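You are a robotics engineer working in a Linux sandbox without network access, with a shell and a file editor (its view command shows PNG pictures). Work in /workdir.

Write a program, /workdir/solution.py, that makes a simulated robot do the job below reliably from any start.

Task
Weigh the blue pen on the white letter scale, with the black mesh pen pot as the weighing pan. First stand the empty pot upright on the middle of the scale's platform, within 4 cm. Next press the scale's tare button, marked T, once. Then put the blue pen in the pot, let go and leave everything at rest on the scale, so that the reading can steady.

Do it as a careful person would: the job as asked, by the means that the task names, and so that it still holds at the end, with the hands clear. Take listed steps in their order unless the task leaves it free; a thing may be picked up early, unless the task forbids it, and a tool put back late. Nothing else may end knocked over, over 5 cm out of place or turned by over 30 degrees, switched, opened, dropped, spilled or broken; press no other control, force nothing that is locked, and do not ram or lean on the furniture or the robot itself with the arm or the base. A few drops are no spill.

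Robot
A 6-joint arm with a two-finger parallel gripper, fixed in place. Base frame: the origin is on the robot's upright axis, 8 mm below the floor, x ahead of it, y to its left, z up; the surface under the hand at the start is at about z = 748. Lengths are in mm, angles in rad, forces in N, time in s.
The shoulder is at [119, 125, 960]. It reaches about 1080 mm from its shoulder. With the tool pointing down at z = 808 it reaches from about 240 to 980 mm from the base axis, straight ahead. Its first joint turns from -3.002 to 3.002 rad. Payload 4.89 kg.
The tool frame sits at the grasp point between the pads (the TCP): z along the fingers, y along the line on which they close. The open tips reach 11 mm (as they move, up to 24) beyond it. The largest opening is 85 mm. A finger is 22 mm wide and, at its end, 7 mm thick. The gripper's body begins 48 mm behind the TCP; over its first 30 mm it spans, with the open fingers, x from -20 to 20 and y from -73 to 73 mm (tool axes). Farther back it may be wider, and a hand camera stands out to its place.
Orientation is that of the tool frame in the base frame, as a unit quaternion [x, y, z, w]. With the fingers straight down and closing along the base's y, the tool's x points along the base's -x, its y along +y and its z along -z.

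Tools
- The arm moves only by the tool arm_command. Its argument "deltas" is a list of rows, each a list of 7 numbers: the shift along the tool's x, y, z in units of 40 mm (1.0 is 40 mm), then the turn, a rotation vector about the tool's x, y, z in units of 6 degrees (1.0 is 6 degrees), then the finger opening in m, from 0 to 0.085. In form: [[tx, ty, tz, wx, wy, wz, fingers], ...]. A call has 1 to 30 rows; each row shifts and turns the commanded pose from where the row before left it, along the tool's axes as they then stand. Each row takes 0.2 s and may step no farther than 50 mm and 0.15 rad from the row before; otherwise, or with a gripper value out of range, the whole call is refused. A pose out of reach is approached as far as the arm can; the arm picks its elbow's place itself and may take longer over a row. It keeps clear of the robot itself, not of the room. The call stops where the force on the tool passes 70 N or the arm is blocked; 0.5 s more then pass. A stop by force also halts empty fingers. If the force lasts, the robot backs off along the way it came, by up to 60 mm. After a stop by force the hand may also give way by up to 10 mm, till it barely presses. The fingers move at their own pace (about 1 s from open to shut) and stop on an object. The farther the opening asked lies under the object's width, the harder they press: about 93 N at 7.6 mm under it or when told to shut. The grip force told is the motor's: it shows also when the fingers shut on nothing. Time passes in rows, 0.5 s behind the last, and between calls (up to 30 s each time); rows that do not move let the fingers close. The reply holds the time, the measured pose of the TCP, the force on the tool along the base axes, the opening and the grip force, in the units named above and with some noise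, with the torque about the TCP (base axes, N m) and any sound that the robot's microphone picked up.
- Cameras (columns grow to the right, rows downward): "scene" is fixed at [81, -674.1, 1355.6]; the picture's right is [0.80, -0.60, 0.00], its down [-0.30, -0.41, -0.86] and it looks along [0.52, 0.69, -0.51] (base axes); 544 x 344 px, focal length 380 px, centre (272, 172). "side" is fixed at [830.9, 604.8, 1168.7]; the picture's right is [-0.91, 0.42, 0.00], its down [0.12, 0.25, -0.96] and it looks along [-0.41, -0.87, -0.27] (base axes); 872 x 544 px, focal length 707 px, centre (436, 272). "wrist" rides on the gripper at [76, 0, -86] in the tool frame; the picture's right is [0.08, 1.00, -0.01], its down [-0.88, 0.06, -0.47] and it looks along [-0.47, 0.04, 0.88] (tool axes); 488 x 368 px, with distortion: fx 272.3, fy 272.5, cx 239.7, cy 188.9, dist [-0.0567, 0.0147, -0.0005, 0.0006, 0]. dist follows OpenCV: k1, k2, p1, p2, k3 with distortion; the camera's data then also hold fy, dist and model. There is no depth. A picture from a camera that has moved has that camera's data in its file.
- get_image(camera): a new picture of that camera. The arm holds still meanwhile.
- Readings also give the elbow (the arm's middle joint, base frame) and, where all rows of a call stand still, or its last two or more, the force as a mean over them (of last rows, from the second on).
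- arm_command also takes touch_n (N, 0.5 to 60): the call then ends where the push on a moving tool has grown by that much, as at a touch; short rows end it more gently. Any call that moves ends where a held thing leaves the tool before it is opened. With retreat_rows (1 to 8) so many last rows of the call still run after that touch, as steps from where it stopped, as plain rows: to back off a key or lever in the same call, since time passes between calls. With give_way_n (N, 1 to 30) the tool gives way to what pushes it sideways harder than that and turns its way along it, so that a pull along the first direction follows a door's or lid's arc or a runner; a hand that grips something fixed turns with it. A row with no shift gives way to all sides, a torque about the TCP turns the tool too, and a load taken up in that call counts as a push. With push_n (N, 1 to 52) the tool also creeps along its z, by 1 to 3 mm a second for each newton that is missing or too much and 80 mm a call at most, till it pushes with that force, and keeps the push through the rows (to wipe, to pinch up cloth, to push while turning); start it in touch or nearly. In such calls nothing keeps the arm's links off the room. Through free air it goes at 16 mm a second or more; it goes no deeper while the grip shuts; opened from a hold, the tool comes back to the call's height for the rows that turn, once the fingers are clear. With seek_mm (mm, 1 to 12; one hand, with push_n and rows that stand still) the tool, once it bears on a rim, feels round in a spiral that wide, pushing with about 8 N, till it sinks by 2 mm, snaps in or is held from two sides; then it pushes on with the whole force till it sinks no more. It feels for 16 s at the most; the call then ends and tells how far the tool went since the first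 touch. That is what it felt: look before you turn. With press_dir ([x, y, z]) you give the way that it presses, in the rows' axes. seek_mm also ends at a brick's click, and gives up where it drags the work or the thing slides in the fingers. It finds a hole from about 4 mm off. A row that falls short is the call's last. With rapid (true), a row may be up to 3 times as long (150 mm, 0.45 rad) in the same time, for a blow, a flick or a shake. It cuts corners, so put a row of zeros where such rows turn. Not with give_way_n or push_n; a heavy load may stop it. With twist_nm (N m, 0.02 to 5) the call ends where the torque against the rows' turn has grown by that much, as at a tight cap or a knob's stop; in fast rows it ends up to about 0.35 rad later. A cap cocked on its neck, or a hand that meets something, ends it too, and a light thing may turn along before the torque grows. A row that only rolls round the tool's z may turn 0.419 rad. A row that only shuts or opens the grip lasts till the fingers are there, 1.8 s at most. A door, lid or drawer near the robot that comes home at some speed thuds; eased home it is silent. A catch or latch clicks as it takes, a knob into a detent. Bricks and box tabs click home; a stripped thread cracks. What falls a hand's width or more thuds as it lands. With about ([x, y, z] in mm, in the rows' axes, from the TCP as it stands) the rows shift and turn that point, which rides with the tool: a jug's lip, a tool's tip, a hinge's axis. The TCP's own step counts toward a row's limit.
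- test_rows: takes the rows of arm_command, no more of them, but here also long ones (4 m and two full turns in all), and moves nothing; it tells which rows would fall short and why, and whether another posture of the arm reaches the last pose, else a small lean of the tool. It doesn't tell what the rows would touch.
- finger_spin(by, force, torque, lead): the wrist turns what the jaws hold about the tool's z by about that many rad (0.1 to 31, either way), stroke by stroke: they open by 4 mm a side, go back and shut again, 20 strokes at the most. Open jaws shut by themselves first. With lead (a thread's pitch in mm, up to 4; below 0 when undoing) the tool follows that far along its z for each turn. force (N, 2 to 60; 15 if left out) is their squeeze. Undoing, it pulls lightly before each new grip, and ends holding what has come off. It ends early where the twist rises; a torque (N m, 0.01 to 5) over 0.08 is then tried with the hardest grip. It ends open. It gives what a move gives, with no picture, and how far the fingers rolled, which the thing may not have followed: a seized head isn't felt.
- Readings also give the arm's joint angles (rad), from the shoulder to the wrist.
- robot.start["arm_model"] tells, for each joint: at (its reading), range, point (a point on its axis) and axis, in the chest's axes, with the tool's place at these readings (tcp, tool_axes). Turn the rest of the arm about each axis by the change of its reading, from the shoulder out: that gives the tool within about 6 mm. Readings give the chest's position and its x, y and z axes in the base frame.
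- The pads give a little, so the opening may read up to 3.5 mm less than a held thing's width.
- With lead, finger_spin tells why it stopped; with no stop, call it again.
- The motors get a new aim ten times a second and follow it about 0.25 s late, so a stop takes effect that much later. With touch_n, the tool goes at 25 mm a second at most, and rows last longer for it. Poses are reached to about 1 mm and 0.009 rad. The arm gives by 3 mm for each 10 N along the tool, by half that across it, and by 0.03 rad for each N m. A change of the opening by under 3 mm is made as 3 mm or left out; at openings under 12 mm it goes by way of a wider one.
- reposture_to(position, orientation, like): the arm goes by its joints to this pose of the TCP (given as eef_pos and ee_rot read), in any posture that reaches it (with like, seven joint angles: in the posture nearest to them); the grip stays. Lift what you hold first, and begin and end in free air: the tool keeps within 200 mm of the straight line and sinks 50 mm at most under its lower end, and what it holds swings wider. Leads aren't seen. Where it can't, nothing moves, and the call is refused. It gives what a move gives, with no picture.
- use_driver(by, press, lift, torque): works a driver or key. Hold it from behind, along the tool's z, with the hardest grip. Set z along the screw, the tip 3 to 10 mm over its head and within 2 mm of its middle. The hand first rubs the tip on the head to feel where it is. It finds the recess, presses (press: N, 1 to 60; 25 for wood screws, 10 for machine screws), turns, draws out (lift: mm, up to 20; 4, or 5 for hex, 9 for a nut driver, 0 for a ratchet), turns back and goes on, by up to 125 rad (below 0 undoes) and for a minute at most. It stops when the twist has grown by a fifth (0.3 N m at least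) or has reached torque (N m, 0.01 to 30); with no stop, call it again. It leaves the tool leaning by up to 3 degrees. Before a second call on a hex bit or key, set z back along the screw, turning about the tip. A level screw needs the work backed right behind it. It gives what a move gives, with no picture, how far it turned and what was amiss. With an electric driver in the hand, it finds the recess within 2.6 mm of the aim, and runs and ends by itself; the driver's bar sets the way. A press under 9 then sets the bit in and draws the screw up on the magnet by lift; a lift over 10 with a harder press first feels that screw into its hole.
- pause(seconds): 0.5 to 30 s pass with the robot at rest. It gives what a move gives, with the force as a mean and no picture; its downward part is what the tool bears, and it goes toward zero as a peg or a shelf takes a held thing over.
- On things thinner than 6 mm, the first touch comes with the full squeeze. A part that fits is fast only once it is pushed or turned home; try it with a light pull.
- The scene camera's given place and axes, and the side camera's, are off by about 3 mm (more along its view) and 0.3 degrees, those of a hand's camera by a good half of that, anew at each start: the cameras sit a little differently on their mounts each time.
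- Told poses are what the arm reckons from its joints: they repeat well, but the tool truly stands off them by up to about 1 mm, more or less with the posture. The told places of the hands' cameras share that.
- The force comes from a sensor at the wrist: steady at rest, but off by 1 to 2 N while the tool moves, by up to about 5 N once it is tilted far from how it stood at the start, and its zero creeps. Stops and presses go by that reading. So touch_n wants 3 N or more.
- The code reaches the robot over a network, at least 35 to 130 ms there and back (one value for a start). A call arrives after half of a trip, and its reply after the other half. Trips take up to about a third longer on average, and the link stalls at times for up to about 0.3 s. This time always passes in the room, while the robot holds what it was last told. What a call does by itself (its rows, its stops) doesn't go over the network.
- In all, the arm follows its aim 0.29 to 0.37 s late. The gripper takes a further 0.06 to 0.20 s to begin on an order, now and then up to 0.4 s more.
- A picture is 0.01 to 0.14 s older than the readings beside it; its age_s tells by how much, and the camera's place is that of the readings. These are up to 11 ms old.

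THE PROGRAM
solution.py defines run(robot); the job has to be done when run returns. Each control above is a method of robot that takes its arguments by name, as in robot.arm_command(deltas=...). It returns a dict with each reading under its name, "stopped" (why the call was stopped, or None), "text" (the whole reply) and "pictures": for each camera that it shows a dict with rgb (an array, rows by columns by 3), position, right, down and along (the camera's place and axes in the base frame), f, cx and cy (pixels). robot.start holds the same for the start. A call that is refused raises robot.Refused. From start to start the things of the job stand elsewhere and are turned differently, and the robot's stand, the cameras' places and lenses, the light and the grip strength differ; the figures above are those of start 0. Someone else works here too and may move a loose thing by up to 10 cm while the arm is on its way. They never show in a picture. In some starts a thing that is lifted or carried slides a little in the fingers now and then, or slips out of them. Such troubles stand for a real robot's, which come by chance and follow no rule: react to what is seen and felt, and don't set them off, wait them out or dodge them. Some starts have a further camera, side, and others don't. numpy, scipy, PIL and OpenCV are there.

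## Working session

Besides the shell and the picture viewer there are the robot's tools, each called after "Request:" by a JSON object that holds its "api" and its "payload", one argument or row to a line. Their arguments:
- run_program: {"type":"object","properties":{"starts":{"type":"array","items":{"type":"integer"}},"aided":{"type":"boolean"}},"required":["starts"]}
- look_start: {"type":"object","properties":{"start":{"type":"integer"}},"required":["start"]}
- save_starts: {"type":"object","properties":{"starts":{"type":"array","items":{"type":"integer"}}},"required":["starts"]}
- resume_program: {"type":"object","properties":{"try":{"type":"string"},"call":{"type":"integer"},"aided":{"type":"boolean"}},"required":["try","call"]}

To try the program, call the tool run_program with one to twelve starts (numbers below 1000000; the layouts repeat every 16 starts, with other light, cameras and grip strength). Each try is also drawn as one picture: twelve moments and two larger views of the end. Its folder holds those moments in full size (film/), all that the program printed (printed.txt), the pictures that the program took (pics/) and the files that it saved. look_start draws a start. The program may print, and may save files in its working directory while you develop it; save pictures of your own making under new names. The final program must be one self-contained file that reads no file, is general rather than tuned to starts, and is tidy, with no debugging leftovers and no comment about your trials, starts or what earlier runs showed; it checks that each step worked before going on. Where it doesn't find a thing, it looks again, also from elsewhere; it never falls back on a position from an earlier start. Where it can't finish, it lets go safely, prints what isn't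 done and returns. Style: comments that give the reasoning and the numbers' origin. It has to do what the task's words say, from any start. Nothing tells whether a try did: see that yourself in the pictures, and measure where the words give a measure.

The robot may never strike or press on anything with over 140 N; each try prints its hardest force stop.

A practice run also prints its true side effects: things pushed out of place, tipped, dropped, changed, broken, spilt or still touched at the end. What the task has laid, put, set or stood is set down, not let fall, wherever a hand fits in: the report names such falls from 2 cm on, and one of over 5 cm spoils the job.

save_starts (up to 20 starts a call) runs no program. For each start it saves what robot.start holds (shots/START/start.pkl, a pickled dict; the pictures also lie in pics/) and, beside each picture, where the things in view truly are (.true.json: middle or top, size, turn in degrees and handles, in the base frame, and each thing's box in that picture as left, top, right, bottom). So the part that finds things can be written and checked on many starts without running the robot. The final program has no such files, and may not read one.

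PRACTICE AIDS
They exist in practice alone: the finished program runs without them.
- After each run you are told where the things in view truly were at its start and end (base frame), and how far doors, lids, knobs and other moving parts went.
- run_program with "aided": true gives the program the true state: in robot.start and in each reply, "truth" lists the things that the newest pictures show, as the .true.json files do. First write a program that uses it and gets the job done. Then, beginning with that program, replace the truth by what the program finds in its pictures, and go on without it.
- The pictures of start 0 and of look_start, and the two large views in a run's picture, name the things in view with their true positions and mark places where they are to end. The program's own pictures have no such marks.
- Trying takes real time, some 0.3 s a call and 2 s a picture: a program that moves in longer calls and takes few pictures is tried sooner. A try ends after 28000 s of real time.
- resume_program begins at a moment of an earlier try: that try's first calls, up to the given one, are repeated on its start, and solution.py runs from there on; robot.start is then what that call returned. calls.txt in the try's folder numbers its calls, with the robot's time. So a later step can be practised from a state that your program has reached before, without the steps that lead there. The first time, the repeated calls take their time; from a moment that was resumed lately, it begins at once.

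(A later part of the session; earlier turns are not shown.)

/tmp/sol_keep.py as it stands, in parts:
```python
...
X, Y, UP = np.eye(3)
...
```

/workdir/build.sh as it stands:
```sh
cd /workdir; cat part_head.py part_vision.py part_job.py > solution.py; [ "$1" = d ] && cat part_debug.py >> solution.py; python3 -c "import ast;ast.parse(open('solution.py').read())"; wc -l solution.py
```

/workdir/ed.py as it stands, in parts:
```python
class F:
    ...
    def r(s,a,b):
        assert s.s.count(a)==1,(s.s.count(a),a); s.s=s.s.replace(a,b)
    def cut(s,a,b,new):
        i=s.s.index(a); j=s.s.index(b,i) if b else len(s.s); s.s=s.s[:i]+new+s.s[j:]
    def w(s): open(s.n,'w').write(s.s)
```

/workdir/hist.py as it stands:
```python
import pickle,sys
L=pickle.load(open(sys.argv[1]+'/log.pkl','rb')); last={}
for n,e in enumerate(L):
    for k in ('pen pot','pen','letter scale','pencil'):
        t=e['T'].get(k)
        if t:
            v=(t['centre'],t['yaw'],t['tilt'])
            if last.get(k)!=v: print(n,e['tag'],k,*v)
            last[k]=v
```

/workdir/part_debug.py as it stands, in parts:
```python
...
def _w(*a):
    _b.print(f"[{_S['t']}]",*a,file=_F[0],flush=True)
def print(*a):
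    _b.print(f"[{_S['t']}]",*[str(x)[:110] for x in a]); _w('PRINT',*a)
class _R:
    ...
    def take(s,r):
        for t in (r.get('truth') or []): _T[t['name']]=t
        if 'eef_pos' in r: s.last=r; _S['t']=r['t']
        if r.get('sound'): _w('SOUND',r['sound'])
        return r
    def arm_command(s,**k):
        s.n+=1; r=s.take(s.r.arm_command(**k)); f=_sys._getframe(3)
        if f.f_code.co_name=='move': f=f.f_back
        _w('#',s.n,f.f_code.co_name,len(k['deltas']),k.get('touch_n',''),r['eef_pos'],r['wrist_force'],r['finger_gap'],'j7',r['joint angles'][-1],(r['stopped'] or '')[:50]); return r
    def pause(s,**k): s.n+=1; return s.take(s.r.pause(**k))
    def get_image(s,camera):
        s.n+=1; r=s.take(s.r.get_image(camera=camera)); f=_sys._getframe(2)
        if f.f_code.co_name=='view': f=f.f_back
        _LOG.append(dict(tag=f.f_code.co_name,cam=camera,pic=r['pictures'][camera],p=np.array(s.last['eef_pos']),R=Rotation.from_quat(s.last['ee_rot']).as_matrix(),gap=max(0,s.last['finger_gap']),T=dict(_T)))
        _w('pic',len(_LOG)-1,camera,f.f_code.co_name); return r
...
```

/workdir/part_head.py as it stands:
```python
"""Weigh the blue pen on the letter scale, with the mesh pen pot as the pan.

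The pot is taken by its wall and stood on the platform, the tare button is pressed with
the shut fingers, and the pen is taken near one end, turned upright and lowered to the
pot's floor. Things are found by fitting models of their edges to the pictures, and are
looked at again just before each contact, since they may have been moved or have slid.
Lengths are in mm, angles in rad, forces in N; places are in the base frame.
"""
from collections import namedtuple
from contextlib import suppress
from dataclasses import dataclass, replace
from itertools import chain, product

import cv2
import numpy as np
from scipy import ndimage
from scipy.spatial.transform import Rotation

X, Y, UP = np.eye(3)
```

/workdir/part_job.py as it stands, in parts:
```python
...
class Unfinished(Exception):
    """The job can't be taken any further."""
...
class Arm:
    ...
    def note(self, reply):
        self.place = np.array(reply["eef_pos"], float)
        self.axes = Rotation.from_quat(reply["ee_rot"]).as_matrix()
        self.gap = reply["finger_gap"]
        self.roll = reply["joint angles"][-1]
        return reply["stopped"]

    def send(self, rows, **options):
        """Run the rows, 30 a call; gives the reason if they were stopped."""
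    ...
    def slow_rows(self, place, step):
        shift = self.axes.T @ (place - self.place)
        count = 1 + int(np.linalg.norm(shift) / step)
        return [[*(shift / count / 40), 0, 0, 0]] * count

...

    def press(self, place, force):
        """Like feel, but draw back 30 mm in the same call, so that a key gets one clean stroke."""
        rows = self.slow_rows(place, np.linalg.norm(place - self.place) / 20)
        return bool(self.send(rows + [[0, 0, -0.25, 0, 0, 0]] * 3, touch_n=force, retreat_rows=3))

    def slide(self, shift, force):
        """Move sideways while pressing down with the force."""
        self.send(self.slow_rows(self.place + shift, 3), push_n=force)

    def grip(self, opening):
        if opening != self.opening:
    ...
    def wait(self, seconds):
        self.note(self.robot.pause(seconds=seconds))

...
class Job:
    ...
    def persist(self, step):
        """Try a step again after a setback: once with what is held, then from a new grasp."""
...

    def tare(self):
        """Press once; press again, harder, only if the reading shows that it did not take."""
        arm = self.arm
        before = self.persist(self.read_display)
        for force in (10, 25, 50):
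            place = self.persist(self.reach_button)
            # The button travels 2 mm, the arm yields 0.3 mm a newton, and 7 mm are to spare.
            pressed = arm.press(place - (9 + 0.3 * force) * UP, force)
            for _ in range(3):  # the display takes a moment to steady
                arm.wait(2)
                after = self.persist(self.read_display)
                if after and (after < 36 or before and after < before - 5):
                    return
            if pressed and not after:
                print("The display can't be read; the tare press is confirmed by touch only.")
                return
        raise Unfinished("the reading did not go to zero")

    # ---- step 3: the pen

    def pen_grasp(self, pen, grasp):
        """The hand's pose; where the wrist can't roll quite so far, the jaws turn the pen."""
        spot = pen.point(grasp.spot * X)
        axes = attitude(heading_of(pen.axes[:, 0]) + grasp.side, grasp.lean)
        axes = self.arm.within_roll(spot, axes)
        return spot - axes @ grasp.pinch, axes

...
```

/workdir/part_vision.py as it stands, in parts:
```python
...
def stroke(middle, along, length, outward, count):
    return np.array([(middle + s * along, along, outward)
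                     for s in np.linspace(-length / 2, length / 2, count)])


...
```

```bash
cd /workdir && sed -n 300,520p part_vision.py; cat ed.py
```

```text
    A wrong height only scales a flat thing about the camera, so where the size isn't known
    yet, a wide range of sizes covers a rough height as well.
    """
    known = size is not None
    sizes = [size] if known else [np.full(3, s) for s in np.geomspace(0.76, 1.18, 7)]
    turns = rotation(np.outer(np.arange(shape.patch.headings), UP)
                     * 2 * np.pi / shape.patch.headings)
    axes, sizes, spots = map(np.array, zip(*product(turns, sizes, shape.patch.spots)))
    offsets = np.einsum("nij,nj->ni", axes, spots * sizes)
    rough = []
    for place in patches(picture, shape.patch, z + spots[0, 2]):
        origins = place - offsets
        origins[:, 2] = z
        guesses = Thing(shape, origins, axes, sizes)
        scores = edge_matches(guesses, picture, 3.0).sum(axis=0)
        # Roughly seen, a pen looks alike either way round, so each half turn gets its chance.
        rough += [(scores[half].max(), guesses.pick(half[scores[half].argmax()]))
                  for half in np.array_split(np.arange(len(scores)), 2)]
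    rough.sort(key=lambda pair: -pair[0])
    fitted = [fit(thing, [picture], (4, 4, 0), (0, 0, 0.05), 0 if known else 0.04,
                  (0, 0, 0.04 if shape is POT and not known else 0)) for _, thing in rough[:4]]
    return best_of(fitted, picture)


def find_again(thing, picture):
    """The resting thing as it is now, near its last place or else anywhere in the picture."""
    near = fit(thing, [picture], 3 * np.hypot(*thing.axes[:2]),
               (0, 0, 0 if thing.shape is POT else 0.03))
    if support(near, picture):
        return near
    return find(thing.shape, picture, thing.origin[2], thing.size)


def find_tipped_pot(picture, z, size):
    """Search one picture for the pot propped on the scale's edge, its lowest point at height z."""
    frames = np.array([rotation(tilt * level(heading)) for tilt in (0.22, 0.42)
                       for heading in np.arange(0, 2 * np.pi, 0.13 / np.sin(tilt))])
    axes, shifts = map(np.array, zip(*product(frames, product(*[range(-36, 37, 6)] * 2, [0]))))
    middle = POT_HEIGHT / 2 * size[2]
    heights = z + 43 * size[0] * np.hypot(*axes[:, :2, 2].T) + middle * axes[:, 2, 2]
    fitted = []
    for place in patches(picture, POT.patch, z + middle)[:4]:
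        origins = at_height(place, 0) + shifts + np.outer(heights, UP) - middle * axes[:, :, 2]
        guesses = Thing(POT, origins, axes, np.tile(size, (len(axes), 1)))
        scores = edge_matches(guesses, picture, 3.0).sum(axis=0)
        fitted += [fit(guesses.pick(index), [picture], (3, 3, 3), (0.06, 0.06, 0), pivot=50 * UP)
                   for index in np.argsort(-scores)[:2]]
    return best_of(fitted, picture)


def find_pen_in_pot(size, pot, pictures):
    """Whether a pen stands in the pot, with either end on the floor, leaning any way."""
    origins, frames = [], []
    for heading, lean, aside, end in product(np.radians(range(0, 360, 8)), np.arange(0.2, 0.7, 0.11),
                                             range(-24, 25, 6), (1, -1)):
        rising = np.cos(lean) * UP + np.sin(lean) * level(heading)
        rest = pot.point(POT_HEIGHT * UP) + pot.size[0] * (
            np.sqrt((POT_RADIUS - PEN_RADIUS) ** 2 - aside ** 2) * level(heading)
            + aside * level(heading + np.pi / 2))
        inside = (POT_HEIGHT - POT_FLOOR) * pot.size[2] / np.cos(lean)
        origins.append(rest + rising * (PEN_LENGTH / 2 * size[0] - inside))
        frames.append(frame_along(end * rising))
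    guesses = Thing(PEN, np.array(origins), np.array(frames), np.tile(size, (len(frames), 1)))
    # Only the blue barrel counts, and less than on the desk: the mesh hides part of it.
    scores = np.min([edge_matches(guesses, p, 3.0)[0] for p in pictures], axis=0)
    pens = (fit(guesses.pick(index), pictures, (4, 3, 3), (0, 0.05, 0.05))
            for index in np.argsort(-scores)[:4])
    return any(all(matches_of(pen, p)[0] > 0.25 for p in pictures) for pen in pens)


def cluttered(pen, spot, picture):
    """Whether something lies where the fingers would land beside this spot of the pen.

    On a bare desk, the pen's soft shadow takes less than half of the light, and the colour
    varies by under 0.1; a pencil gives 0.4.
    """
    x, y = np.meshgrid(np.arange(-12, 13, 2), np.r_[-26:-9:2, 10:27:2])
    ground = pen.point(np.dstack([x + spot, y, 0 * x]))
    light, green = (np.ma.masked_invalid(picture.read(ground, layer)).compressed()
                    for layer in (LIGHT, GREEN))
    return light.size > 0 and (light.min() < 0.45 * light.max() or np.ptp(green) > 0.22)


def beside_scale(scale, points):
    """How far points lie outside the scale's outline, whose corners have a radius of 20."""
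    local = np.abs((points - scale.origin) @ scale.axes)[..., :2]
    core = np.array([SCALE_LENGTH, SCALE_WIDTH]) / 2 * scale.size[:2] - 20
    return np.linalg.norm(np.maximum(local - core, 0), axis=-1) - 20


def reading_width(scale, picture):
    """How wide the text on the display is at size 1, or None where it can't be made out.

    The text is centred. "0 g" is 31 mm wide, and each further digit adds 10 mm.
    """
    x, y = np.mgrid[-9:9.1:0.5, -28.5:28.6:0.5]
    light = picture.read(scale.point(DISPLAY + np.dstack([x, y, 0 * x])), LIGHT)
    ink = 1 - light.min(axis=0) / np.percentile(light, 80)
    if not ink.max() > 0.2:  # hidden (NaN), blank or washed out
        return None
    return np.ptp(y[0][ink > 0.55 * ink.max()])


def hand_boxes(place, axes, opening):
    """The corners of boxes round the pads, their links and the palm, to mask them out."""
    inner, tip = opening / 2, tip_reach(opening)
    boxes = [list(product((-20, 20), (-73, 73), (-80, -48)))]
    for side in (1, -1):
        pad = [*product((-12, 12), (inner, inner + 9), (tip + 1,)),
               *product((-12, 12), (inner, inner + 17), (tip - 8, tip - 38))]
        link = [*product((-16, 16), (inner, inner + 27), (tip - 36,)),
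                *product((-20, 20), (inner, inner + 33), (tip - 46,)),
                *product((-20, 20), (min(inner, 12), 75), (-62,))]
        boxes += [np.array(pad) * (1, side, 1), np.array(link) * (1, side, 1)]
    return [place + np.array(box) @ axes.T for box in boxes]


class F:
    def __init__(s,n): s.n=n; s.s=open(n).read()
    def r(s,a,b):
        assert s.s.count(a)==1,(s.s.count(a),a); s.s=s.s.replace(a,b)
    def cut(s,a,b,new):
        i=s.s.index(a); j=s.s.index(b,i) if b else len(s.s); s.s=s.s[:i]+new+s.s[j:]
    def w(s): open(s.n,'w').write(s.s)
```

```bash
cd /workdir && python - <<'E'
from ed import F
f=F('part_job.py')
f.r("POT_CLEARANCE = 12   # the carried pot's foot over the scale: low, so that it can't fall far\n","")
f.r("# The pen is taken with the hand leaning one way","""# The carried pot's foot over the scale: so low that the pot can't fall far, yet so high that,
# should it slip to the desk, its rim ends 7 mm under the tips and doesn't wedge between them.
POT_CLEARANCE = 20
# The pen is taken with the hand leaning one way""")
f.w()
E
sh build.sh d
```

```text
1195 solution.py
```

Request:
{"api": "run_program", "payload": {
  "starts": [37,100,101,102,103,104,105,106,107,108,109,110],
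  "aided": false
}}

```text
start 37: the program ran to its end; ended at 257 s after 157 calls; force stops 0; side effects: none; picture: runs/016_start37/film.png
truly, at the start (base frame, mm): pen pot middle [608.0, -9.0, 795.0], turned 132.0 degrees; letter scale pan top [647.0, -257.0, 763.0], turned -81.0 degrees; letter scale tare button middle [549.0, -330.0, 764.0], slid to -0.0 (shut 0.0, open 2.0); pen middle [470.0, -584.0, 749.0], turned -98.0 degrees; letter scale middle [629.0, -260.0, 754.0], turned -81.0 degrees; black key middle [871.0, 184.0, 892.0], turned -3.0 degrees
truly, at the end (base frame, mm): pen pot middle [646.0, -257.0, 814.0], turned 131.0 degrees; letter scale pan top [647.0, -257.0, 763.0], turned -81.0 degrees; letter scale tare button middle [549.0, -330.0, 764.0], slid to -0.0 (shut 0.0, open 2.0); pen middle [652.0, -251.0, 828.0], turned 172.0 degrees; letter scale middle [629.0, -260.0, 754.0], turned -81.0 degrees
truly, parts that move: letter scale tare button slides from 0 (shut) to 2 (open) mm: -0 at the start, -0 to -0 on the way, -0 at the end; letterbox door turns from 0 (shut) to 112 (open) degrees: 0 at the start, 0 to 0 on the way, 0 at the end; top drawer slides from 0 (shut) to 394 (open) mm: 0 at the start, 0 to 0 on the way, 0 at the end; desk lamp switch slides from 0 (shut) to 2 (open) mm: -0 at the start, -0 to -0 on the way, -0 at the end; middle drawer slides from 0 (shut) to 394 (open) mm: 0 at the start, 0 to 0 on the way, 0 at the end
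[41.6] Setback: the pot is no longer where it was.
[257.2] Done: the pen rests in the pot on the tared scale.

start 100: the program ran to its end; ended at 217 s after 140 calls; force stops 0; side effects: none; picture: runs/016_start100/film.png
truly, at the start (base frame, mm): pen pot middle [549.0, 82.0, 733.0], turned 97.0 degrees; letter scale pan top [624.0, -96.0, 703.0], turned -85.0 degrees; letter scale tare button middle [530.0, -158.0, 704.0], slid to -0.0 (shut 0.0, open 2.0); pen middle [519.0, -279.0, 690.0], turned 42.0 degrees; pencil middle [406.0, -431.0, 689.0], turned -115.0 degrees; ink pad middle [676.0, -379.0, 693.0], turned -117.0 degrees
truly, at the end (base frame, mm): pen pot middle [624.0, -99.0, 750.0], turned 97.0 degrees; letter scale pan top [624.0, -96.0, 703.0], turned -85.0 degrees; letter scale tare button middle [530.0, -158.0, 704.0], slid to -0.0 (shut 0.0, open 2.0); pen middle [629.0, -100.0, 763.0], turned 172.0 degrees; letter scale middle [607.0, -98.0, 694.0], turned -85.0 degrees; black key middle [814.0, 144.0, 822.0], turned 1.0 degrees
truly, parts that move: letter scale tare button slides from 0 (shut) to 2 (open) mm: -0 at the start, -0 to -0 on the way, -0 at the end; letterbox door turns from 0 (shut) to 112 (open) degrees: 0 at the start, 0 to 0 on the way, 0 at the end; letterbox lock turns from 0 (shut) to 90 (open) degrees: 0 at the start, 0 to 0 on the way, 0 at the end
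[217.2] Done: the pen rests in the pot on the tared scale.

start 101: the program ran to its end; ended at 328 s after 198 calls; force stops 0; side effects: none; picture: runs/016_start101/film.png
truly, at the start (base frame, mm): pen pot middle [608.0, -9.0, 795.0], turned 132.0 degrees; letter scale pan top [647.0, -257.0, 763.0], turned -81.0 degrees; letter scale tare button middle [550.0, -330.0, 764.0], slid to -0.0 (shut 0.0, open 2.0); pen middle [471.0, -584.0, 749.0], turned -98.0 degrees; pencil middle [362.0, -578.0, 748.0], turned -133.0 degrees; pink envelope middle [625.0, -576.0, 745.0], turned -5.0 degrees
truly, at the end (base frame, mm): pen pot middle [646.0, -256.0, 814.0], turned 132.0 degrees; letter scale pan top [647.0, -257.0, 763.0], turned -81.0 degrees; letter scale tare button middle [550.0, -330.0, 764.0], slid to -0.0 (shut 0.0, open 2.0); pen middle [653.0, -254.0, 828.0], turned -11.0 degrees; letter scale middle [629.0, -260.0, 754.0], turned -81.0 degrees
truly, parts that move: letter scale tare button slides from 0 (shut) to 2 (open) mm: -0 at the start, -0 to -0 on the way, -0 at the end; letterbox door turns from 0 (shut) to 112 (open) degrees: 0 at the start, 0 to 0 on the way, 0 at the end; desk lamp switch slides from 0 (shut) to 2 (open) mm: -0 at the start, -0 to -0 on the way, -0 at the end
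[41.5] Setback: the pot is no longer where it was.
[211.6] Setback: a move was stopped in row 10: the held thing left the tool.
[327.5] Done: the pen rests in the pot on the tared scale.

start 102: the program ran to its end; ended at 260 s after 170 calls; force stops 0; side effects: none; picture: runs/016_start102/film.png
truly, at the start (base frame, mm): pen pot middle [512.0, 207.0, 793.0], turned 90.0 degrees; letter scale pan top [642.0, -1.0, 761.0], turned -105.0 degrees; letter scale tare button middle [523.0, -28.0, 762.0], slid to -0.0 (shut 0.0, open 2.0); pen middle [472.0, -203.0, 748.0], turned -78.0 degrees; pencil middle [414.0, -301.0, 746.0], turned -105.0 degrees; ink pad middle [674.0, -356.0, 750.0], turned -47.0 degrees; letter scale middle [624.0, 3.0, 752.0], turned -105.0 degrees
truly, at the end (base frame, mm): pen pot middle [641.0, 0.0, 812.0], turned 90.0 degrees; letter scale pan top [642.0, -1.0, 761.0], turned -105.0 degrees; letter scale tare button middle [523.0, -28.0, 762.0], slid to -0.0 (shut 0.0, open 2.0); pen middle [646.0, 4.0, 826.0], turned 6.0 degrees; letter scale middle [624.0, 3.0, 752.0], turned -105.0 degrees; black key middle [813.0, 267.0, 890.0], turned 4.0 degrees; pencil middle [414.0, -301.0, 746.0], turned -105.0 degrees
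truly, parts that move: letter scale tare button slides from 0 (shut) to 2 (open) mm: -0 at the start, -0 to -0 on the way, -0 at the end; letterbox door turns from 0 (shut) to 112 (open) degrees: 0 at the start, 0 to 0 on the way, 0 at the end; top drawer slides from 0 (shut) to 393 (open) mm: 0 at the start, 0 to 0 on the way, 0 at the end; middle drawer slides from 0 (shut) to 393 (open) mm: 0 at the start, 0 to 0 on the way, 0 at the end; letterbox lock turns from 0 (shut) to 90 (open) degrees: 0 at the start, 0 to 0 on the way, 0 at the end
[149.6] Setback: the pen is no longer where it was.
[259.9] Done: the pen rests in the pot on the tared scale.

start 103: the program ran to its end; ended at 272 s after 172 calls; force stops 0; side effects: none; picture: runs/016_start103/film.png
truly, at the start (base frame, mm): pen pot middle [638.0, 85.0, 718.0], turned 14.0 degrees; letter scale pan top [770.0, -208.0, 690.0], turned -109.0 degrees; letter scale tare button middle [662.0, -225.0, 691.0], slid to -0.0 (shut 0.0, open 2.0); pen middle [536.0, -325.0, 678.0], turned 118.0 degrees; letter scale middle [754.0, -202.0, 681.0], turned -109.0 degrees; pencil middle [614.0, -461.0, 676.0], turned -96.0 degrees
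truly, at the end (base frame, mm): pen pot middle [771.0, -206.0, 735.0], turned 11.0 degrees; letter scale pan top [770.0, -208.0, 690.0], turned -109.0 degrees; letter scale tare button middle [662.0, -225.0, 691.0], slid to -0.0 (shut 0.0, open 2.0); pen middle [776.0, -207.0, 748.0], turned 163.0 degrees; letter scale middle [754.0, -202.0, 681.0], turned -109.0 degrees
truly, parts that move: letter scale tare button slides from 0 (shut) to 2 (open) mm: -0 at the start, -0 to -0 on the way, -0 at the end; letterbox lock turns from 0 (shut) to 90 (open) degrees: 0 at the start, 0 to 0 on the way, 0 at the end; letterbox door turns from 0 (shut) to 112 (open) degrees: 0 at the start, 0 to 0 on the way, 0 at the end; top drawer slides from 0 (shut) to 353 (open) mm: 0 at the start, 0 to 0 on the way, 0 at the end; middle drawer slides from 0 (shut) to 353 (open) mm: 0 at the start, 0 to 0 on the way, 0 at the end
[156.8] Setback: the pen is no longer where it was.
[271.5] Done: the pen rests in the pot on the tared scale.

start 104: the program ran to its end; ended at 215 s after 142 calls; force stops 0; side effects: none; picture: runs/016_start104/film.png
truly, at the start (base frame, mm): pen pot middle [545.0, 60.0, 747.0], turned 81.0 degrees; letter scale pan top [659.0, -185.0, 717.0], turned -92.0 degrees; letter scale tare button middle [556.0, -234.0, 718.0], slid to -0.0 (shut 0.0, open 2.0); pen middle [522.0, -374.0, 704.0], turned 113.0 degrees; black key middle [845.0, 200.0, 838.0], turned 2.0 degrees; letterbox door middle [852.0, 258.0, 833.0], turned to 0.0 degrees (shut 0.0, open 112.0); letterbox middle [896.0, 259.0, 841.0], turned -88.0 degrees; letter scale middle [642.0, -185.0, 708.0], turned -92.0 degrees
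truly, at the end (base frame, mm): pen pot middle [657.0, -183.0, 764.0], turned 79.0 degrees; letter scale pan top [659.0, -185.0, 717.0], turned -92.0 degrees; letter scale tare button middle [556.0, -234.0, 718.0], slid to -0.0 (shut 0.0, open 2.0); pen middle [663.0, -182.0, 777.0], turned 166.0 degrees; letter scale middle [642.0, -185.0, 708.0], turned -92.0 degrees; ink pad middle [694.0, -369.0, 707.0], turned -105.0 degrees
truly, parts that move: letter scale tare button slides from 0 (shut) to 2 (open) mm: -0 at the start, -0 to -0 on the way, -0 at the end; letterbox door turns from 0 (shut) to 112 (open) degrees: 0 at the start, 0 to 0 on the way, 0 at the end
[215.2] Done: the pen rests in the pot on the tared scale.

start 105: the program ran to its end; ended at 274 s after 174 calls; force stops 0; side effects: none; picture: runs/016_start105/film.png
truly, at the start (base frame, mm): pen pot middle [630.0, -16.0, 744.0], turned 136.0 degrees; letter scale pan top [674.0, -209.0, 714.0], turned -91.0 degrees; letter scale tare button middle [573.0, -260.0, 715.0], slid to -0.0 (shut 0.0, open 2.0); pen middle [551.0, -488.0, 702.0], turned -89.0 degrees
truly, at the end (base frame, mm): pen pot middle [674.0, -205.0, 761.0], turned 135.0 degrees; letter scale pan top [674.0, -209.0, 714.0], turned -91.0 degrees; letter scale tare button middle [573.0, -260.0, 715.0], slid to -0.0 (shut 0.0, open 2.0); pen middle [679.0, -208.0, 774.0], turned -16.0 degrees; letter scale middle [657.0, -209.0, 705.0], turned -91.0 degrees
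truly, parts that move: letter scale tare button slides from 0 (shut) to 2 (open) mm: -0 at the start, -0 to -0 on the way, -0 at the end; letterbox door turns from 0 (shut) to 112 (open) degrees: 0 at the start, 0 to 0 on the way, 0 at the end; letterbox lock turns from 0 (shut) to 90 (open) degrees: 0 at the start, 0 to 0 on the way, 0 at the end; top drawer slides from 0 (shut) to 365 (open) mm: 0 at the start, 0 to 0 on the way, 0 at the end; desk lamp switch slides from 0 (shut) to 2 (open) mm: -0 at the start, -0 to -0 on the way, -0 at the end
[161.7] Setback: a move was stopped in row 3: the held thing left the tool.
[274.1] Done: the pen rests in the pot on the tared scale.

start 106: the program ran to its end; ended at 378 s after 232 calls; force stops 0; side effects: none; picture: runs/016_start106/film.png
truly, at the start (base frame, mm): pen pot middle [614.0, 18.0, 787.0], turned -178.0 degrees; letter scale pan top [707.0, -270.0, 755.0], turned -108.0 degrees; letter scale tare button middle [587.0, -290.0, 756.0], slid to -0.0 (shut 0.0, open 2.0); pen middle [553.0, -445.0, 741.0], turned 71.0 degrees; black key middle [912.0, 130.0, 884.0], turned -2.0 degrees; letterbox lock middle [928.0, 121.0, 884.0], turned to 0.0 degrees (shut 0.0, open 90.0); letterbox door middle [924.0, 191.0, 879.0], turned to 0.0 degrees (shut 0.0, open 112.0); letterbox middle [970.0, 189.0, 888.0], turned -92.0 degrees; letter scale middle [689.0, -265.0, 746.0], turned -108.0 degrees
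truly, at the end (base frame, mm): pen pot middle [705.0, -270.0, 806.0], turned -177.0 degrees; letter scale pan top [707.0, -270.0, 755.0], turned -108.0 degrees; letter scale tare button middle [587.0, -290.0, 756.0], slid to -0.0 (shut 0.0, open 2.0); pen middle [711.0, -275.0, 819.0], turned -24.0 degrees; letter scale middle [689.0, -265.0, 746.0], turned -108.0 degrees
truly, parts that move: letter scale tare button slides from 0 (shut) to 2 (open) mm: -0 at the start, -0 to -0 on the way, -0 at the end; letterbox lock turns from 0 (shut) to 90 (open) degrees: 0 at the start, 0 to 0 on the way, 0 at the end; letterbox door turns from 0 (shut) to 112 (open) degrees: 0 at the start, 0 to 0 on the way, 0 at the end
[42.6] Setback: the pot is no longer where it was.
[195.9] Setback: a move was stopped in row 3: the held thing left the tool.
[267.3] Setback: a move was stopped in row 5: the held thing left the tool.
[377.6] Done: the pen rests in the pot on the tared scale.

start 107: the program ran to its end; ended at 234 s after 152 calls; force stops 0; side effects: none; picture: runs/016_start107/film.png
truly, at the start (base frame, mm): pen pot middle [511.0, -36.0, 718.0], turned -146.0 degrees; letter scale pan top [713.0, -151.0, 689.0], turned -83.0 degrees; letter scale tare button middle [622.0, -214.0, 690.0], slid to -0.0 (shut 0.0, open 2.0); pen middle [435.0, -275.0, 677.0], turned 112.0 degrees; black key middle [806.0, 177.0, 806.0], turned 2.0 degrees; letter scale middle [696.0, -153.0, 681.0], turned -83.0 degrees; letterbox door middle [813.0, 233.0, 802.0], turned to 0.0 degrees (shut 0.0, open 112.0)
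truly, at the end (base frame, mm): pen pot middle [711.0, -150.0, 735.0], turned -149.0 degrees; letter scale pan top [713.0, -151.0, 689.0], turned -83.0 degrees; letter scale tare button middle [622.0, -214.0, 690.0], slid to -0.0 (shut 0.0, open 2.0); pen middle [717.0, -150.0, 747.0], turned 173.0 degrees; letter scale middle [696.0, -153.0, 681.0], turned -83.0 degrees
truly, parts that move: letter scale tare button slides from 0 (shut) to 2 (open) mm: -0 at the start, -0 to -0 on the way, -0 at the end; letterbox door turns from 0 (shut) to 112 (open) degrees: 0 at the start, 0 to 0 on the way, 0 at the end; letterbox lock turns from 0 (shut) to 90 (open) degrees: 0 at the start, 0 to 0 on the way, 0 at the end; top drawer slides from 0 (shut) to 357 (open) mm: 0 at the start, 0 to 0 on the way, 0 at the end; middle drawer slides from 0 (shut) to 357 (open) mm: 0 at the start, 0 to 0 on the way, 0 at the end
[36.4] Setback: the pot is no longer where it was.
[233.8] Done: the pen rests in the pot on the tared scale.

start 108: the program ran to its end; ended at 224 s after 144 calls; force stops 0; side effects: none; picture: runs/016_start108/film.png
truly, at the start (base frame, mm): pen pot middle [693.0, 177.0, 747.0], turned -81.0 degrees; letter scale pan top [693.0, -154.0, 716.0], turned -95.0 degrees; letter scale tare button middle [587.0, -199.0, 717.0], slid to -0.0 (shut 0.0, open 2.0); pen middle [496.0, -249.0, 704.0], turned 87.0 degrees; pencil middle [513.0, -470.0, 703.0], turned -138.0 degrees; letter scale middle [675.0, -153.0, 708.0], turned -95.0 degrees
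truly, at the end (base frame, mm): pen pot middle [694.0, -149.0, 764.0], turned -80.0 degrees; letter scale pan top [693.0, -154.0, 716.0], turned -95.0 degrees; letter scale tare button middle [587.0, -199.0, 717.0], slid to -0.0 (shut 0.0, open 2.0); pen middle [698.0, -151.0, 777.0], turned 163.0 degrees; letter scale middle [675.0, -153.0, 708.0], turned -95.0 degrees
truly, parts that move: letter scale tare button slides from 0 (shut) to 2 (open) mm: -0 at the start, -0 to -0 on the way, -0 at the end; letterbox lock turns from 0 (shut) to 90 (open) degrees: 0 at the start, 0 to 0 on the way, 0 at the end; letterbox door turns from 0 (shut) to 112 (open) degrees: 0 at the start, 0 to 0 on the way, 0 at the end; top drawer slides from 0 (shut) to 371 (open) mm: 0 at the start, 0 to 0 on the way, 0 at the end
[223.6] Done: the pen rests in the pot on the tared scale.

start 109: the program ran to its end; ended at 277 s after 166 calls; force stops 0; side effects: none; picture: runs/016_start109/film.png
truly, at the start (base frame, mm): pen pot middle [549.0, -48.0, 717.0], turned 178.0 degrees; letter scale pan top [652.0, -220.0, 688.0], turned -79.0 degrees; letter scale tare button middle [568.0, -288.0, 689.0], slid to -0.0 (shut 0.0, open 2.0); pen middle [498.0, -384.0, 676.0], turned -148.0 degrees; pencil middle [542.0, -490.0, 675.0], turned -70.0 degrees
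truly, at the end (base frame, mm): pen pot middle [649.0, -221.0, 733.0], turned 179.0 degrees; letter scale pan top [652.0, -220.0, 688.0], turned -79.0 degrees; letter scale tare button middle [568.0, -288.0, 689.0], slid to -0.0 (shut 0.0, open 2.0); pen middle [653.0, -227.0, 746.0], turned -21.0 degrees; letter scale middle [636.0, -224.0, 680.0], turned -79.0 degrees
truly, parts that move: letter scale tare button slides from 0 (shut) to 2 (open) mm: -0 at the start, -0 to -0 on the way, -0 at the end; letterbox door turns from 0 (shut) to 112 (open) degrees: 0 at the start, 0 to 0 on the way, 0 at the end; top drawer slides from 0 (shut) to 350 (open) mm: 0 at the start, 0 to 0 on the way, 0 at the end
[154.2] Setback: the pen is no longer where it was.
[277.3] Done: the pen rests in the pot on the tared scale.

start 110: the program ran to its end; ended at 206 s after 139 calls; force stops 0; side effects: none; picture: runs/016_start110/film.png
truly, at the start (base frame, mm): pen pot middle [603.0, 80.0, 722.0], turned -10.0 degrees; letter scale pan top [678.0, -130.0, 693.0], turned -83.0 degrees; letter scale tare button middle [588.0, -193.0, 694.0], slid to -0.0 (shut 0.0, open 2.0); pen middle [566.0, -353.0, 680.0], turned 144.0 degrees; letter scale middle [662.0, -132.0, 684.0], turned -83.0 degrees
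truly, at the end (base frame, mm): pen pot middle [675.0, -127.0, 738.0], turned -9.0 degrees; letter scale pan top [678.0, -130.0, 693.0], turned -83.0 degrees; letter scale tare button middle [588.0, -193.0, 694.0], slid to -0.0 (shut 0.0, open 2.0); pen middle [680.0, -127.0, 751.0], turned 171.0 degrees; letter scale middle [662.0, -132.0, 684.0], turned -83.0 degrees
truly, parts that move: letter scale tare button slides from 0 (shut) to 2 (open) mm: -0 at the start, -0 to -0 on the way, -0 at the end; letterbox door turns from 0 (shut) to 112 (open) degrees: 0 at the start, 0 to 0 on the way, 0 at the end; letterbox lock turns from 0 (shut) to 90 (open) degrees: 0 at the start, 0 to 0 on the way, 0 at the end
[206.3] Done: the pen rests in the pot on the tared scale.
```

View /workdir/runs/016_start106/film.png

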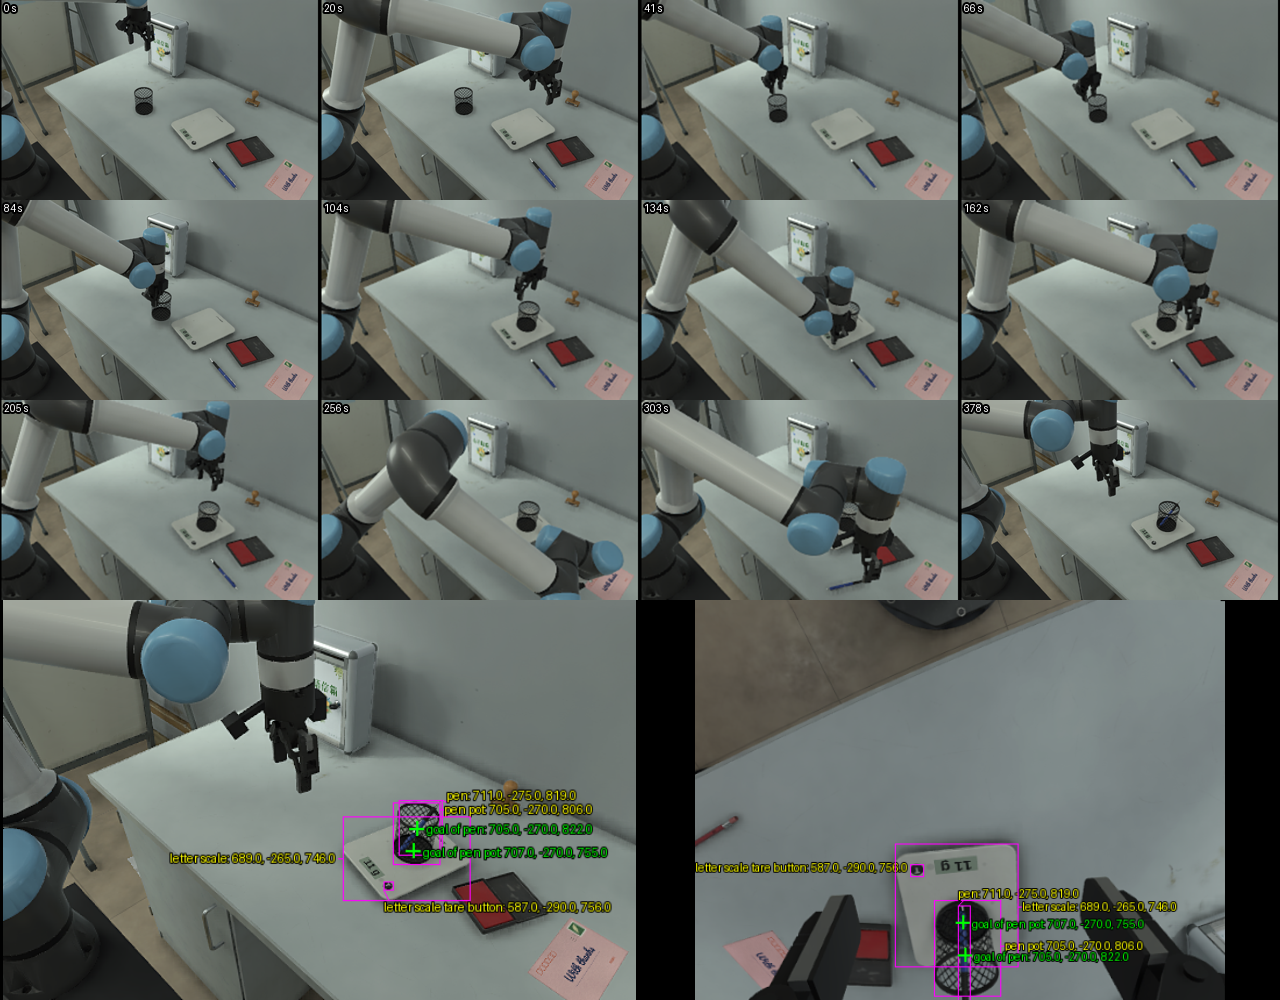

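```bash
cd /workdir && grep -H "tare\|WIDTH" runs/016_start*/trace.txt | cut -c1-170; python hist.py runs/016_start106; grep -n "reach_button\|tare" runs/016_start100/trace.txt
```

```text
runs/016_start100/trace.txt:[86.7] WIDTH 49.0
runs/016_start100/trace.txt:[106.8] # 75 tare 24 10 [526.7, -161.1, 756.2] [-0.7, 0.2, -0.1] 0.0 j7 -0.714 
runs/016_start100/trace.txt:[117.1] WIDTH 29.5
runs/016_start100/trace.txt:[217.2] PRINT Done: the pen rests in the pot on the tared scale.
runs/016_start101/trace.txt:[116.8] WIDTH 49.0
runs/016_start101/trace.txt:[137.8] # 93 tare 24 10 [549.0, -330.6, 816.9] [0.6, -0.3, -0.4] 0.0 j7 -0.984 
runs/016_start101/trace.txt:[148.6] WIDTH 29.5
runs/016_start101/trace.txt:[327.5] PRINT Done: the pen rests in the pot on the tared scale.
runs/016_start102/trace.txt:[89.2] WIDTH 49.5
runs/016_start102/trace.txt:[108.4] # 78 tare 23 10 [521.8, -27.4, 815.0] [0.1, 0.0, -0.6] 0.0 j7 -0.086 
runs/016_start102/trace.txt:[118.3] WIDTH 29.5
runs/016_start102/trace.txt:[259.9] PRINT Done: the pen rests in the pot on the tared scale.
runs/016_start103/trace.txt:[94.3] WIDTH 49.0
runs/016_start103/trace.txt:[114.0] # 79 tare 24 10 [662.5, -226.7, 744.6] [-0.2, 0.1, -0.2] 0.0 j7 -0.255 
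runs/016_start103/trace.txt:[123.8] WIDTH 29.5
runs/016_start103/trace.txt:[271.5] PRINT Done: the pen rests in the pot on the tared scale.
runs/016_start104/trace.txt:[89.8] WIDTH 48.5
runs/016_start104/trace.txt:[109.0] # 77 tare 24 10 [556.2, -235.9, 770.6] [0.3, -0.7, -0.4] 0.0 j7 -0.651 
runs/016_start104/trace.txt:[118.9] WIDTH 29.5
runs/016_start104/trace.txt:[215.2] PRINT Done: the pen rests in the pot on the tared scale.
runs/016_start105/trace.txt:[82.7] WIDTH 49.0
runs/016_start105/trace.txt:[102.4] # 73 tare 24 10 [573.2, -259.8, 768.2] [0.2, 0.5, -0.3] 0.0 j7 -0.702 
runs/016_start105/trace.txt:[112.5] WIDTH 29.5
runs/016_start105/trace.txt:[274.1] PRINT Done: the pen rests in the pot on the tared scale.
runs/016_start106/trace.txt:[119.0] WIDTH 49.5
runs/016_start106/trace.txt:[139.3] # 92 tare 24 10 [583.9, -290.7, 809.3] [0.9, -0.3, 0.1] 0.0 j7 -0.398 
runs/016_start106/trace.txt:[149.1] WIDTH 29.5
runs/016_start106/trace.txt:[377.6] PRINT Done: the pen rests in the pot on the tared scale.
runs/016_start107/trace.txt:[106.5] WIDTH 50.0
runs/016_start107/trace.txt:[126.3] # 87 tare 24 10 [620.7, -214.6, 743.7] [-0.2, -0.1, -0.7] 0.0 j7 -0.717 
runs/016_start107/trace.txt:[136.2] WIDTH 29.5
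runs/016_start107/trace.txt:[233.8] PRINT Done: the pen rests in the pot on the tared scale.
runs/016_start108/trace.txt:[94.1] WIDTH 49.0
runs/016_start108/trace.txt:[113.8] # 79 tare 23 10 [585.9, -199.0, 769.8] [0.4, 0.2, 0.0] 0.0 j7 -0.525 
runs/016_start108/trace.txt:[123.9] WIDTH 29.5
runs/016_start108/trace.txt:[223.6] PRINT Done: the pen rests in the pot on the tared scale.
runs/016_start109/trace.txt:[87.0] WIDTH 48.5
runs/016_start109/trace.txt:[108.3] # 74 tare 24 10 [565.8, -289.3, 741.5] [-0.5, 0.2, -0.4] 0.0 j7 -0.951 
runs/016_start109/trace.txt:[119.2] WIDTH 29.5
runs/016_start109/trace.txt:[277.3] PRINT Done: the pen rests in the pot on the tared scale.
runs/016_start110/trace.txt:[81.0] WIDTH 49.5
runs/016_start110/trace.txt:[100.5] # 74 tare 24 10 [586.0, -192.7, 746.5] [0.4, -0.1, -0.5] 0.0 j7 -0.723 
runs/016_start110/trace.txt:[110.2] WIDTH 29.5
runs/016_start110/trace.txt:[206.3] PRINT Done: the pen rests in the pot on the tared scale.
runs/016_start37/trace.txt:[118.1] WIDTH 49.0
runs/016_start37/trace.txt:[139.7] # 92 tare 24 10 [548.1, -331.8, 817.0] [0.6, -0.2, 0.1] 0.0 j7 -0.981 
runs/016_start37/trace.txt:[150.8] WIDTH 29.5
runs/016_start37/trace.txt:[257.2] PRINT Done: the pen rests in the pot on the tared scale.
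55:[89.9] pic 20 wrist reach_button
62:[99.0] pic 22 wrist reach_button
63:[101.7] # 74 reach_button 9 5 [527.0, -161.2, 737.0] [-0.9, 0.4, -0.5] 0.0 j7 -0.714 
64:[106.8] # 75 tare 24 10 [526.7, -161.1, 756.2] [-0.7, 0.2, -0.1] 0.0 j7 -0.714 
122:[217.2] PRINT Done: the pen rests in the pot on the tared scale.
```

```bash
cd /workdir && cat > solution.py <<'E'
def run(robot):
    def btn():
        r=robot.get_image(camera='wrist')
        for c in ('scene',):
            r2=robot.get_image(camera=c)
        return [t for t in r['truth']+r2['truth'] if 'button' in t['name']][:1]
    r=robot.arm_command(deltas=[[0,0,1/40,0,0,0,0]]*20,touch_n=10)
    print(r['text']); print(btn())
    r=robot.arm_command(deltas=[[0,0,-0.25,0,0,0,0]]*3)
    print(r['text']); print(btn())
E
```

```text
(no output)
```

Request:
{"api": "resume_program", "payload": {
  "try": "016_start100",
  "call": 74,
  "aided": true
}}

```text
start 100: the program ran to its end; ended at 107 s after 6 calls; force stops 0; side effects: none; picture: runs/017_start100/film.png
truly, at the start (base frame, mm): pen pot middle [549.0, 82.0, 733.0], turned 97.0 degrees; letter scale pan top [624.0, -96.0, 703.0], turned -85.0 degrees; letter scale tare button middle [530.0, -158.0, 704.0], slid to -0.0 (shut 0.0, open 2.0); pen middle [519.0, -279.0, 690.0], turned 42.0 degrees; pencil middle [406.0, -431.0, 689.0], turned -115.0 degrees; ink pad middle [676.0, -379.0, 693.0], turned -117.0 degrees
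truly, at the end (base frame, mm): pen pot middle [624.0, -99.0, 750.0], turned 97.0 degrees; letter scale pan top [624.0, -96.0, 703.0], turned -85.0 degrees; letter scale tare button middle [530.0, -158.0, 704.0], slid to -0.0 (shut 0.0, open 2.0); pen middle [519.0, -279.0, 690.0], turned 42.0 degrees; letter scale middle [607.0, -98.0, 694.0], turned -85.0 degrees; ink pad middle [676.0, -379.0, 693.0], turned -117.0 degrees; pencil middle [406.0, -431.0, 689.0], turned -115.0 degrees; rubber stamp middle [886.0, -339.0, 723.0], turned -138.0 degrees; black key middle [814.0, 144.0, 822.0], turned 1.0 degrees; pink envelope middle [639.0, -574.0, 686.0], turned -1.0 degrees
truly, parts that move: letter scale tare button slides from 0 (shut) to 2 (open) mm: -0 at the start, -0 to 1.3 on the way, -0 at the end; letterbox door turns from 0 (shut) to 112 (open) degrees: 0 at the start, 0 to 0 on the way, 0 at the end
t: 105.5
eef_pos: [527.0, -161.2, 727.0]
ee_rot: [-0.051, 0.999, 0.004, 0.001]
wrist_force: [-0.7, 0.5, 2.4]
moment: [-0.03, -0.09, 0.0]
finger_gap: 0.0
gripper_force: 35.9
joint angles: [-0.611, 0.529, 0.0, 2.189, 2.716, 1.564, -0.714]
elbow: [240.0, -116.9, 1327.0]
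joints allow a turn about the tool's z of: [3.665, -2.269]
chest position: [-0.1, -0.2, 960.0]
chest axes: [[1.0, 0.0, 0.0], [0.0, 1.0, 0.0], [0.0, 0.0, 1.0]]
heard: click
stopped in row 16: the force on the tool changed by as much as was asked; the commanded pose now lies on the row's line, as far along as the tool got
[{'name': 'letter scale tare button', 'centre': [530.0, -158.0, 703.0], 'handles': [[530.0, -158.0, 704.0]], 'moves': 'slides', 'axis': [0.0, 0.0, -1.0], 'now': 1.2, 'shut_open': [0.0, 2.0]}]
t: 107.1
eef_pos: [526.7, -161.2, 756.5]
ee_rot: [-0.051, 0.999, 0.004, 0.001]
wrist_force: [-0.6, 0.6, -0.4]
moment: [-0.08, -0.08, -0.02]
finger_gap: 0.0
gripper_force: 30.7
joint angles: [-0.611, 0.454, 0.0, 2.183, 2.635, 1.564, -0.714]
elbow: [215.9, -101.0, 1341.9]
joints allow a turn about the tool's z of: [3.665, -2.269]
chest position: [-0.1, -0.2, 960.0]
chest axes: [[1.0, 0.0, 0.0], [0.0, 1.0, 0.0], [0.0, 0.0, 1.0]]
[{'name': 'letter scale tare button', 'centre': [530.0, -158.0, 704.0], 'handles': [[530.0, -158.0, 705.0]], 'moves': 'slides', 'axis': [0.0, 0.0, -1.0], 'now': -0.0, 'shut_open': [0.0, 2.0]}]
```

```bash
cd /workdir && cat > solution.py <<'E'
def run(robot):
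    r=robot.arm_command(deltas=[[0,0,1/40,0,0,0,0]]*20+[[0,0,-0.25,0,0,0,0]]*3,touch_n=10,retreat_rows=3)
    print(r['text']); print({k:v for k,v in r.items() if k not in('text','pictures','truth')})
    r=robot.pause(seconds=1)
    print({k:v for k,v in r.items() if k not in('text','pictures','truth')})
E
```

```text
(no output)
```

Request:
{"api": "resume_program", "payload": {
  "try": "016_start100",
  "call": 74,
  "aided": true
}}

```text
start 100: the program ran to its end; ended at 108 s after 2 calls; force stops 0; side effects: none; picture: runs/018_start100/film.png
truly, at the start (base frame, mm): pen pot middle [549.0, 82.0, 733.0], turned 97.0 degrees; letter scale pan top [624.0, -96.0, 703.0], turned -85.0 degrees; letter scale tare button middle [530.0, -158.0, 704.0], slid to -0.0 (shut 0.0, open 2.0); pen middle [519.0, -279.0, 690.0], turned 42.0 degrees; pencil middle [406.0, -431.0, 689.0], turned -115.0 degrees; ink pad middle [676.0, -379.0, 693.0], turned -117.0 degrees
truly, at the end (base frame, mm): pen pot middle [624.0, -99.0, 750.0], turned 97.0 degrees; letter scale pan top [624.0, -96.0, 703.0], turned -85.0 degrees; letter scale tare button middle [530.0, -158.0, 704.0], slid to -0.0 (shut 0.0, open 2.0); pen middle [519.0, -279.0, 690.0], turned 42.0 degrees; letter scale middle [607.0, -98.0, 694.0], turned -85.0 degrees; ink pad middle [676.0, -379.0, 693.0], turned -117.0 degrees; pencil middle [406.0, -431.0, 689.0], turned -115.0 degrees; rubber stamp middle [886.0, -339.0, 723.0], turned -138.0 degrees; black key middle [814.0, 144.0, 822.0], turned 1.0 degrees; pink envelope middle [639.0, -574.0, 686.0], turned -1.0 degrees
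truly, parts that move: letter scale tare button slides from 0 (shut) to 2 (open) mm: -0 at the start, -0 to -0 on the way, -0 at the end
t: 106.8
eef_pos: [526.8, -161.0, 756.0]
ee_rot: [-0.051, 0.999, 0.004, 0.001]
wrist_force: [-0.7, 0.2, -0.1]
moment: [-0.03, -0.09, -0.01]
finger_gap: 0.0
gripper_force: 30.4
joint angles: [-0.611, 0.454, 0.0, 2.183, 2.635, 1.564, -0.714]
elbow: [217.0, -100.9, 1342.0]
joints allow a turn about the tool's z of: [3.665, -2.269]
a touch in row 16; it went on from row 21
chest position: [-0.1, -0.2, 960.0]
chest axes: [[1.0, 0.0, 0.0], [0.0, 1.0, 0.0], [0.0, 0.0, 1.0]]
heard: click
{'stopped': None, 't': 106.8, 'eef_pos': [526.8, -161.0, 756.0], 'ee_rot': [-0.051, 0.999, 0.004, 0.001], 'wrist_force': [-0.7, 0.2, -0.1], 'moment': [-0.03, -0.09, -0.01], 'finger_gap': 0.0, 'gripper_force': 30.4, 'joint angles': [-0.611, 0.454, 0.0, 2.183, 2.635, 1.564, -0.714], 'elbow': [217.0, -100.9, 1342.0], "joints allow a turn about the tool's z of": [3.665, -2.269], 'a touch in row 16; it went on from row 21': '', 'chest position': [-0.1, -0.2, 960.0], 'chest axes': [[1.0, 0.0, 0.0], [0.0, 1.0, 0.0], [0.0, 0.0, 1.0]], 'heard': 'click'}
{'stopped': None, 't': 108.4, 'eef_pos': [526.8, -161.0, 755.9], 'ee_rot': [-0.051, 0.999, 0.004, 0.001], 'wrist_force': [-0.7, 0.3, -0.2], 'mean force': [-0.55, 0.17, -0.2], 'moment': [-0.04, -0.08, -0.01], 'finger_gap': 0.0, 'gripper_force': 30.1, 'joint angles': [-0.611, 0.456, 0.0, 2.183, 2.635, 1.564, -0.714], 'elbow': [217.0, -100.9, 1342.0], 'chest position': [-0.1, -0.2, 960.0], 'chest axes': [[1.0, 0.0, 0.0], [0.0, 1.0, 0.0], [0.0, 0.0, 1.0]]}
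```

```bash
cd /workdir && python - <<'E'
from ed import F
f=F('part_job.py')
f.r('''        self.roll = reply["joint angles"][-1]
''','''        self.roll = reply["joint angles"][-1]
        self.heard = reply.get("heard", "")
''')
f.cut('    def press(self, place, force):','    def slide(self','''    def press(self, place, force):
        """Like feel, but draw back 30 mm in the same call, so that a key gets one clean stroke.

        Tells whether the key clicked.
        """
        rows = self.slow_rows(place, np.linalg.norm(place - self.place) / 20)
        self.send(rows + [[0, 0, -0.25, 0, 0, 0]] * 3, touch_n=force, retreat_rows=3)
        return "click" in self.heard

''')
f.cut('    def tare(self):','    # ---- step 3','''    def tare(self):
        """Press once; press harder only if there was neither a click nor a change to zero."""
        arm = self.arm
        before = self.persist(self.read_display)
        for force in (10, 25, 50):
            place = self.persist(self.reach_button)
            # The button travels 2 mm, the arm yields 0.3 mm a newton, and 7 mm are to spare.
            clicked = arm.press(place - (9 + 0.3 * force) * UP, force)
            for _ in range(3):  # the display takes a moment to steady
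                arm.wait(2)
                after = self.persist(self.read_display)
                # One digit is left, or at least one has gone: both to within half a digit.
                if after and (after < 36 or before and after < before - 5):
                    return
            if clicked:
                print("No zero can be made out on the display; only the click confirms the tare.")
                return
        raise Unfinished("the tare button did not respond")

''')
f.w()
d=F('part_debug.py')
d.r("if r.get('sound'): _w('SOUND',r['sound'])","if r.get('heard'): _w('SOUND',r['heard'])")
d.w()
E
sh build.sh d
```

```text
1201 solution.py
```

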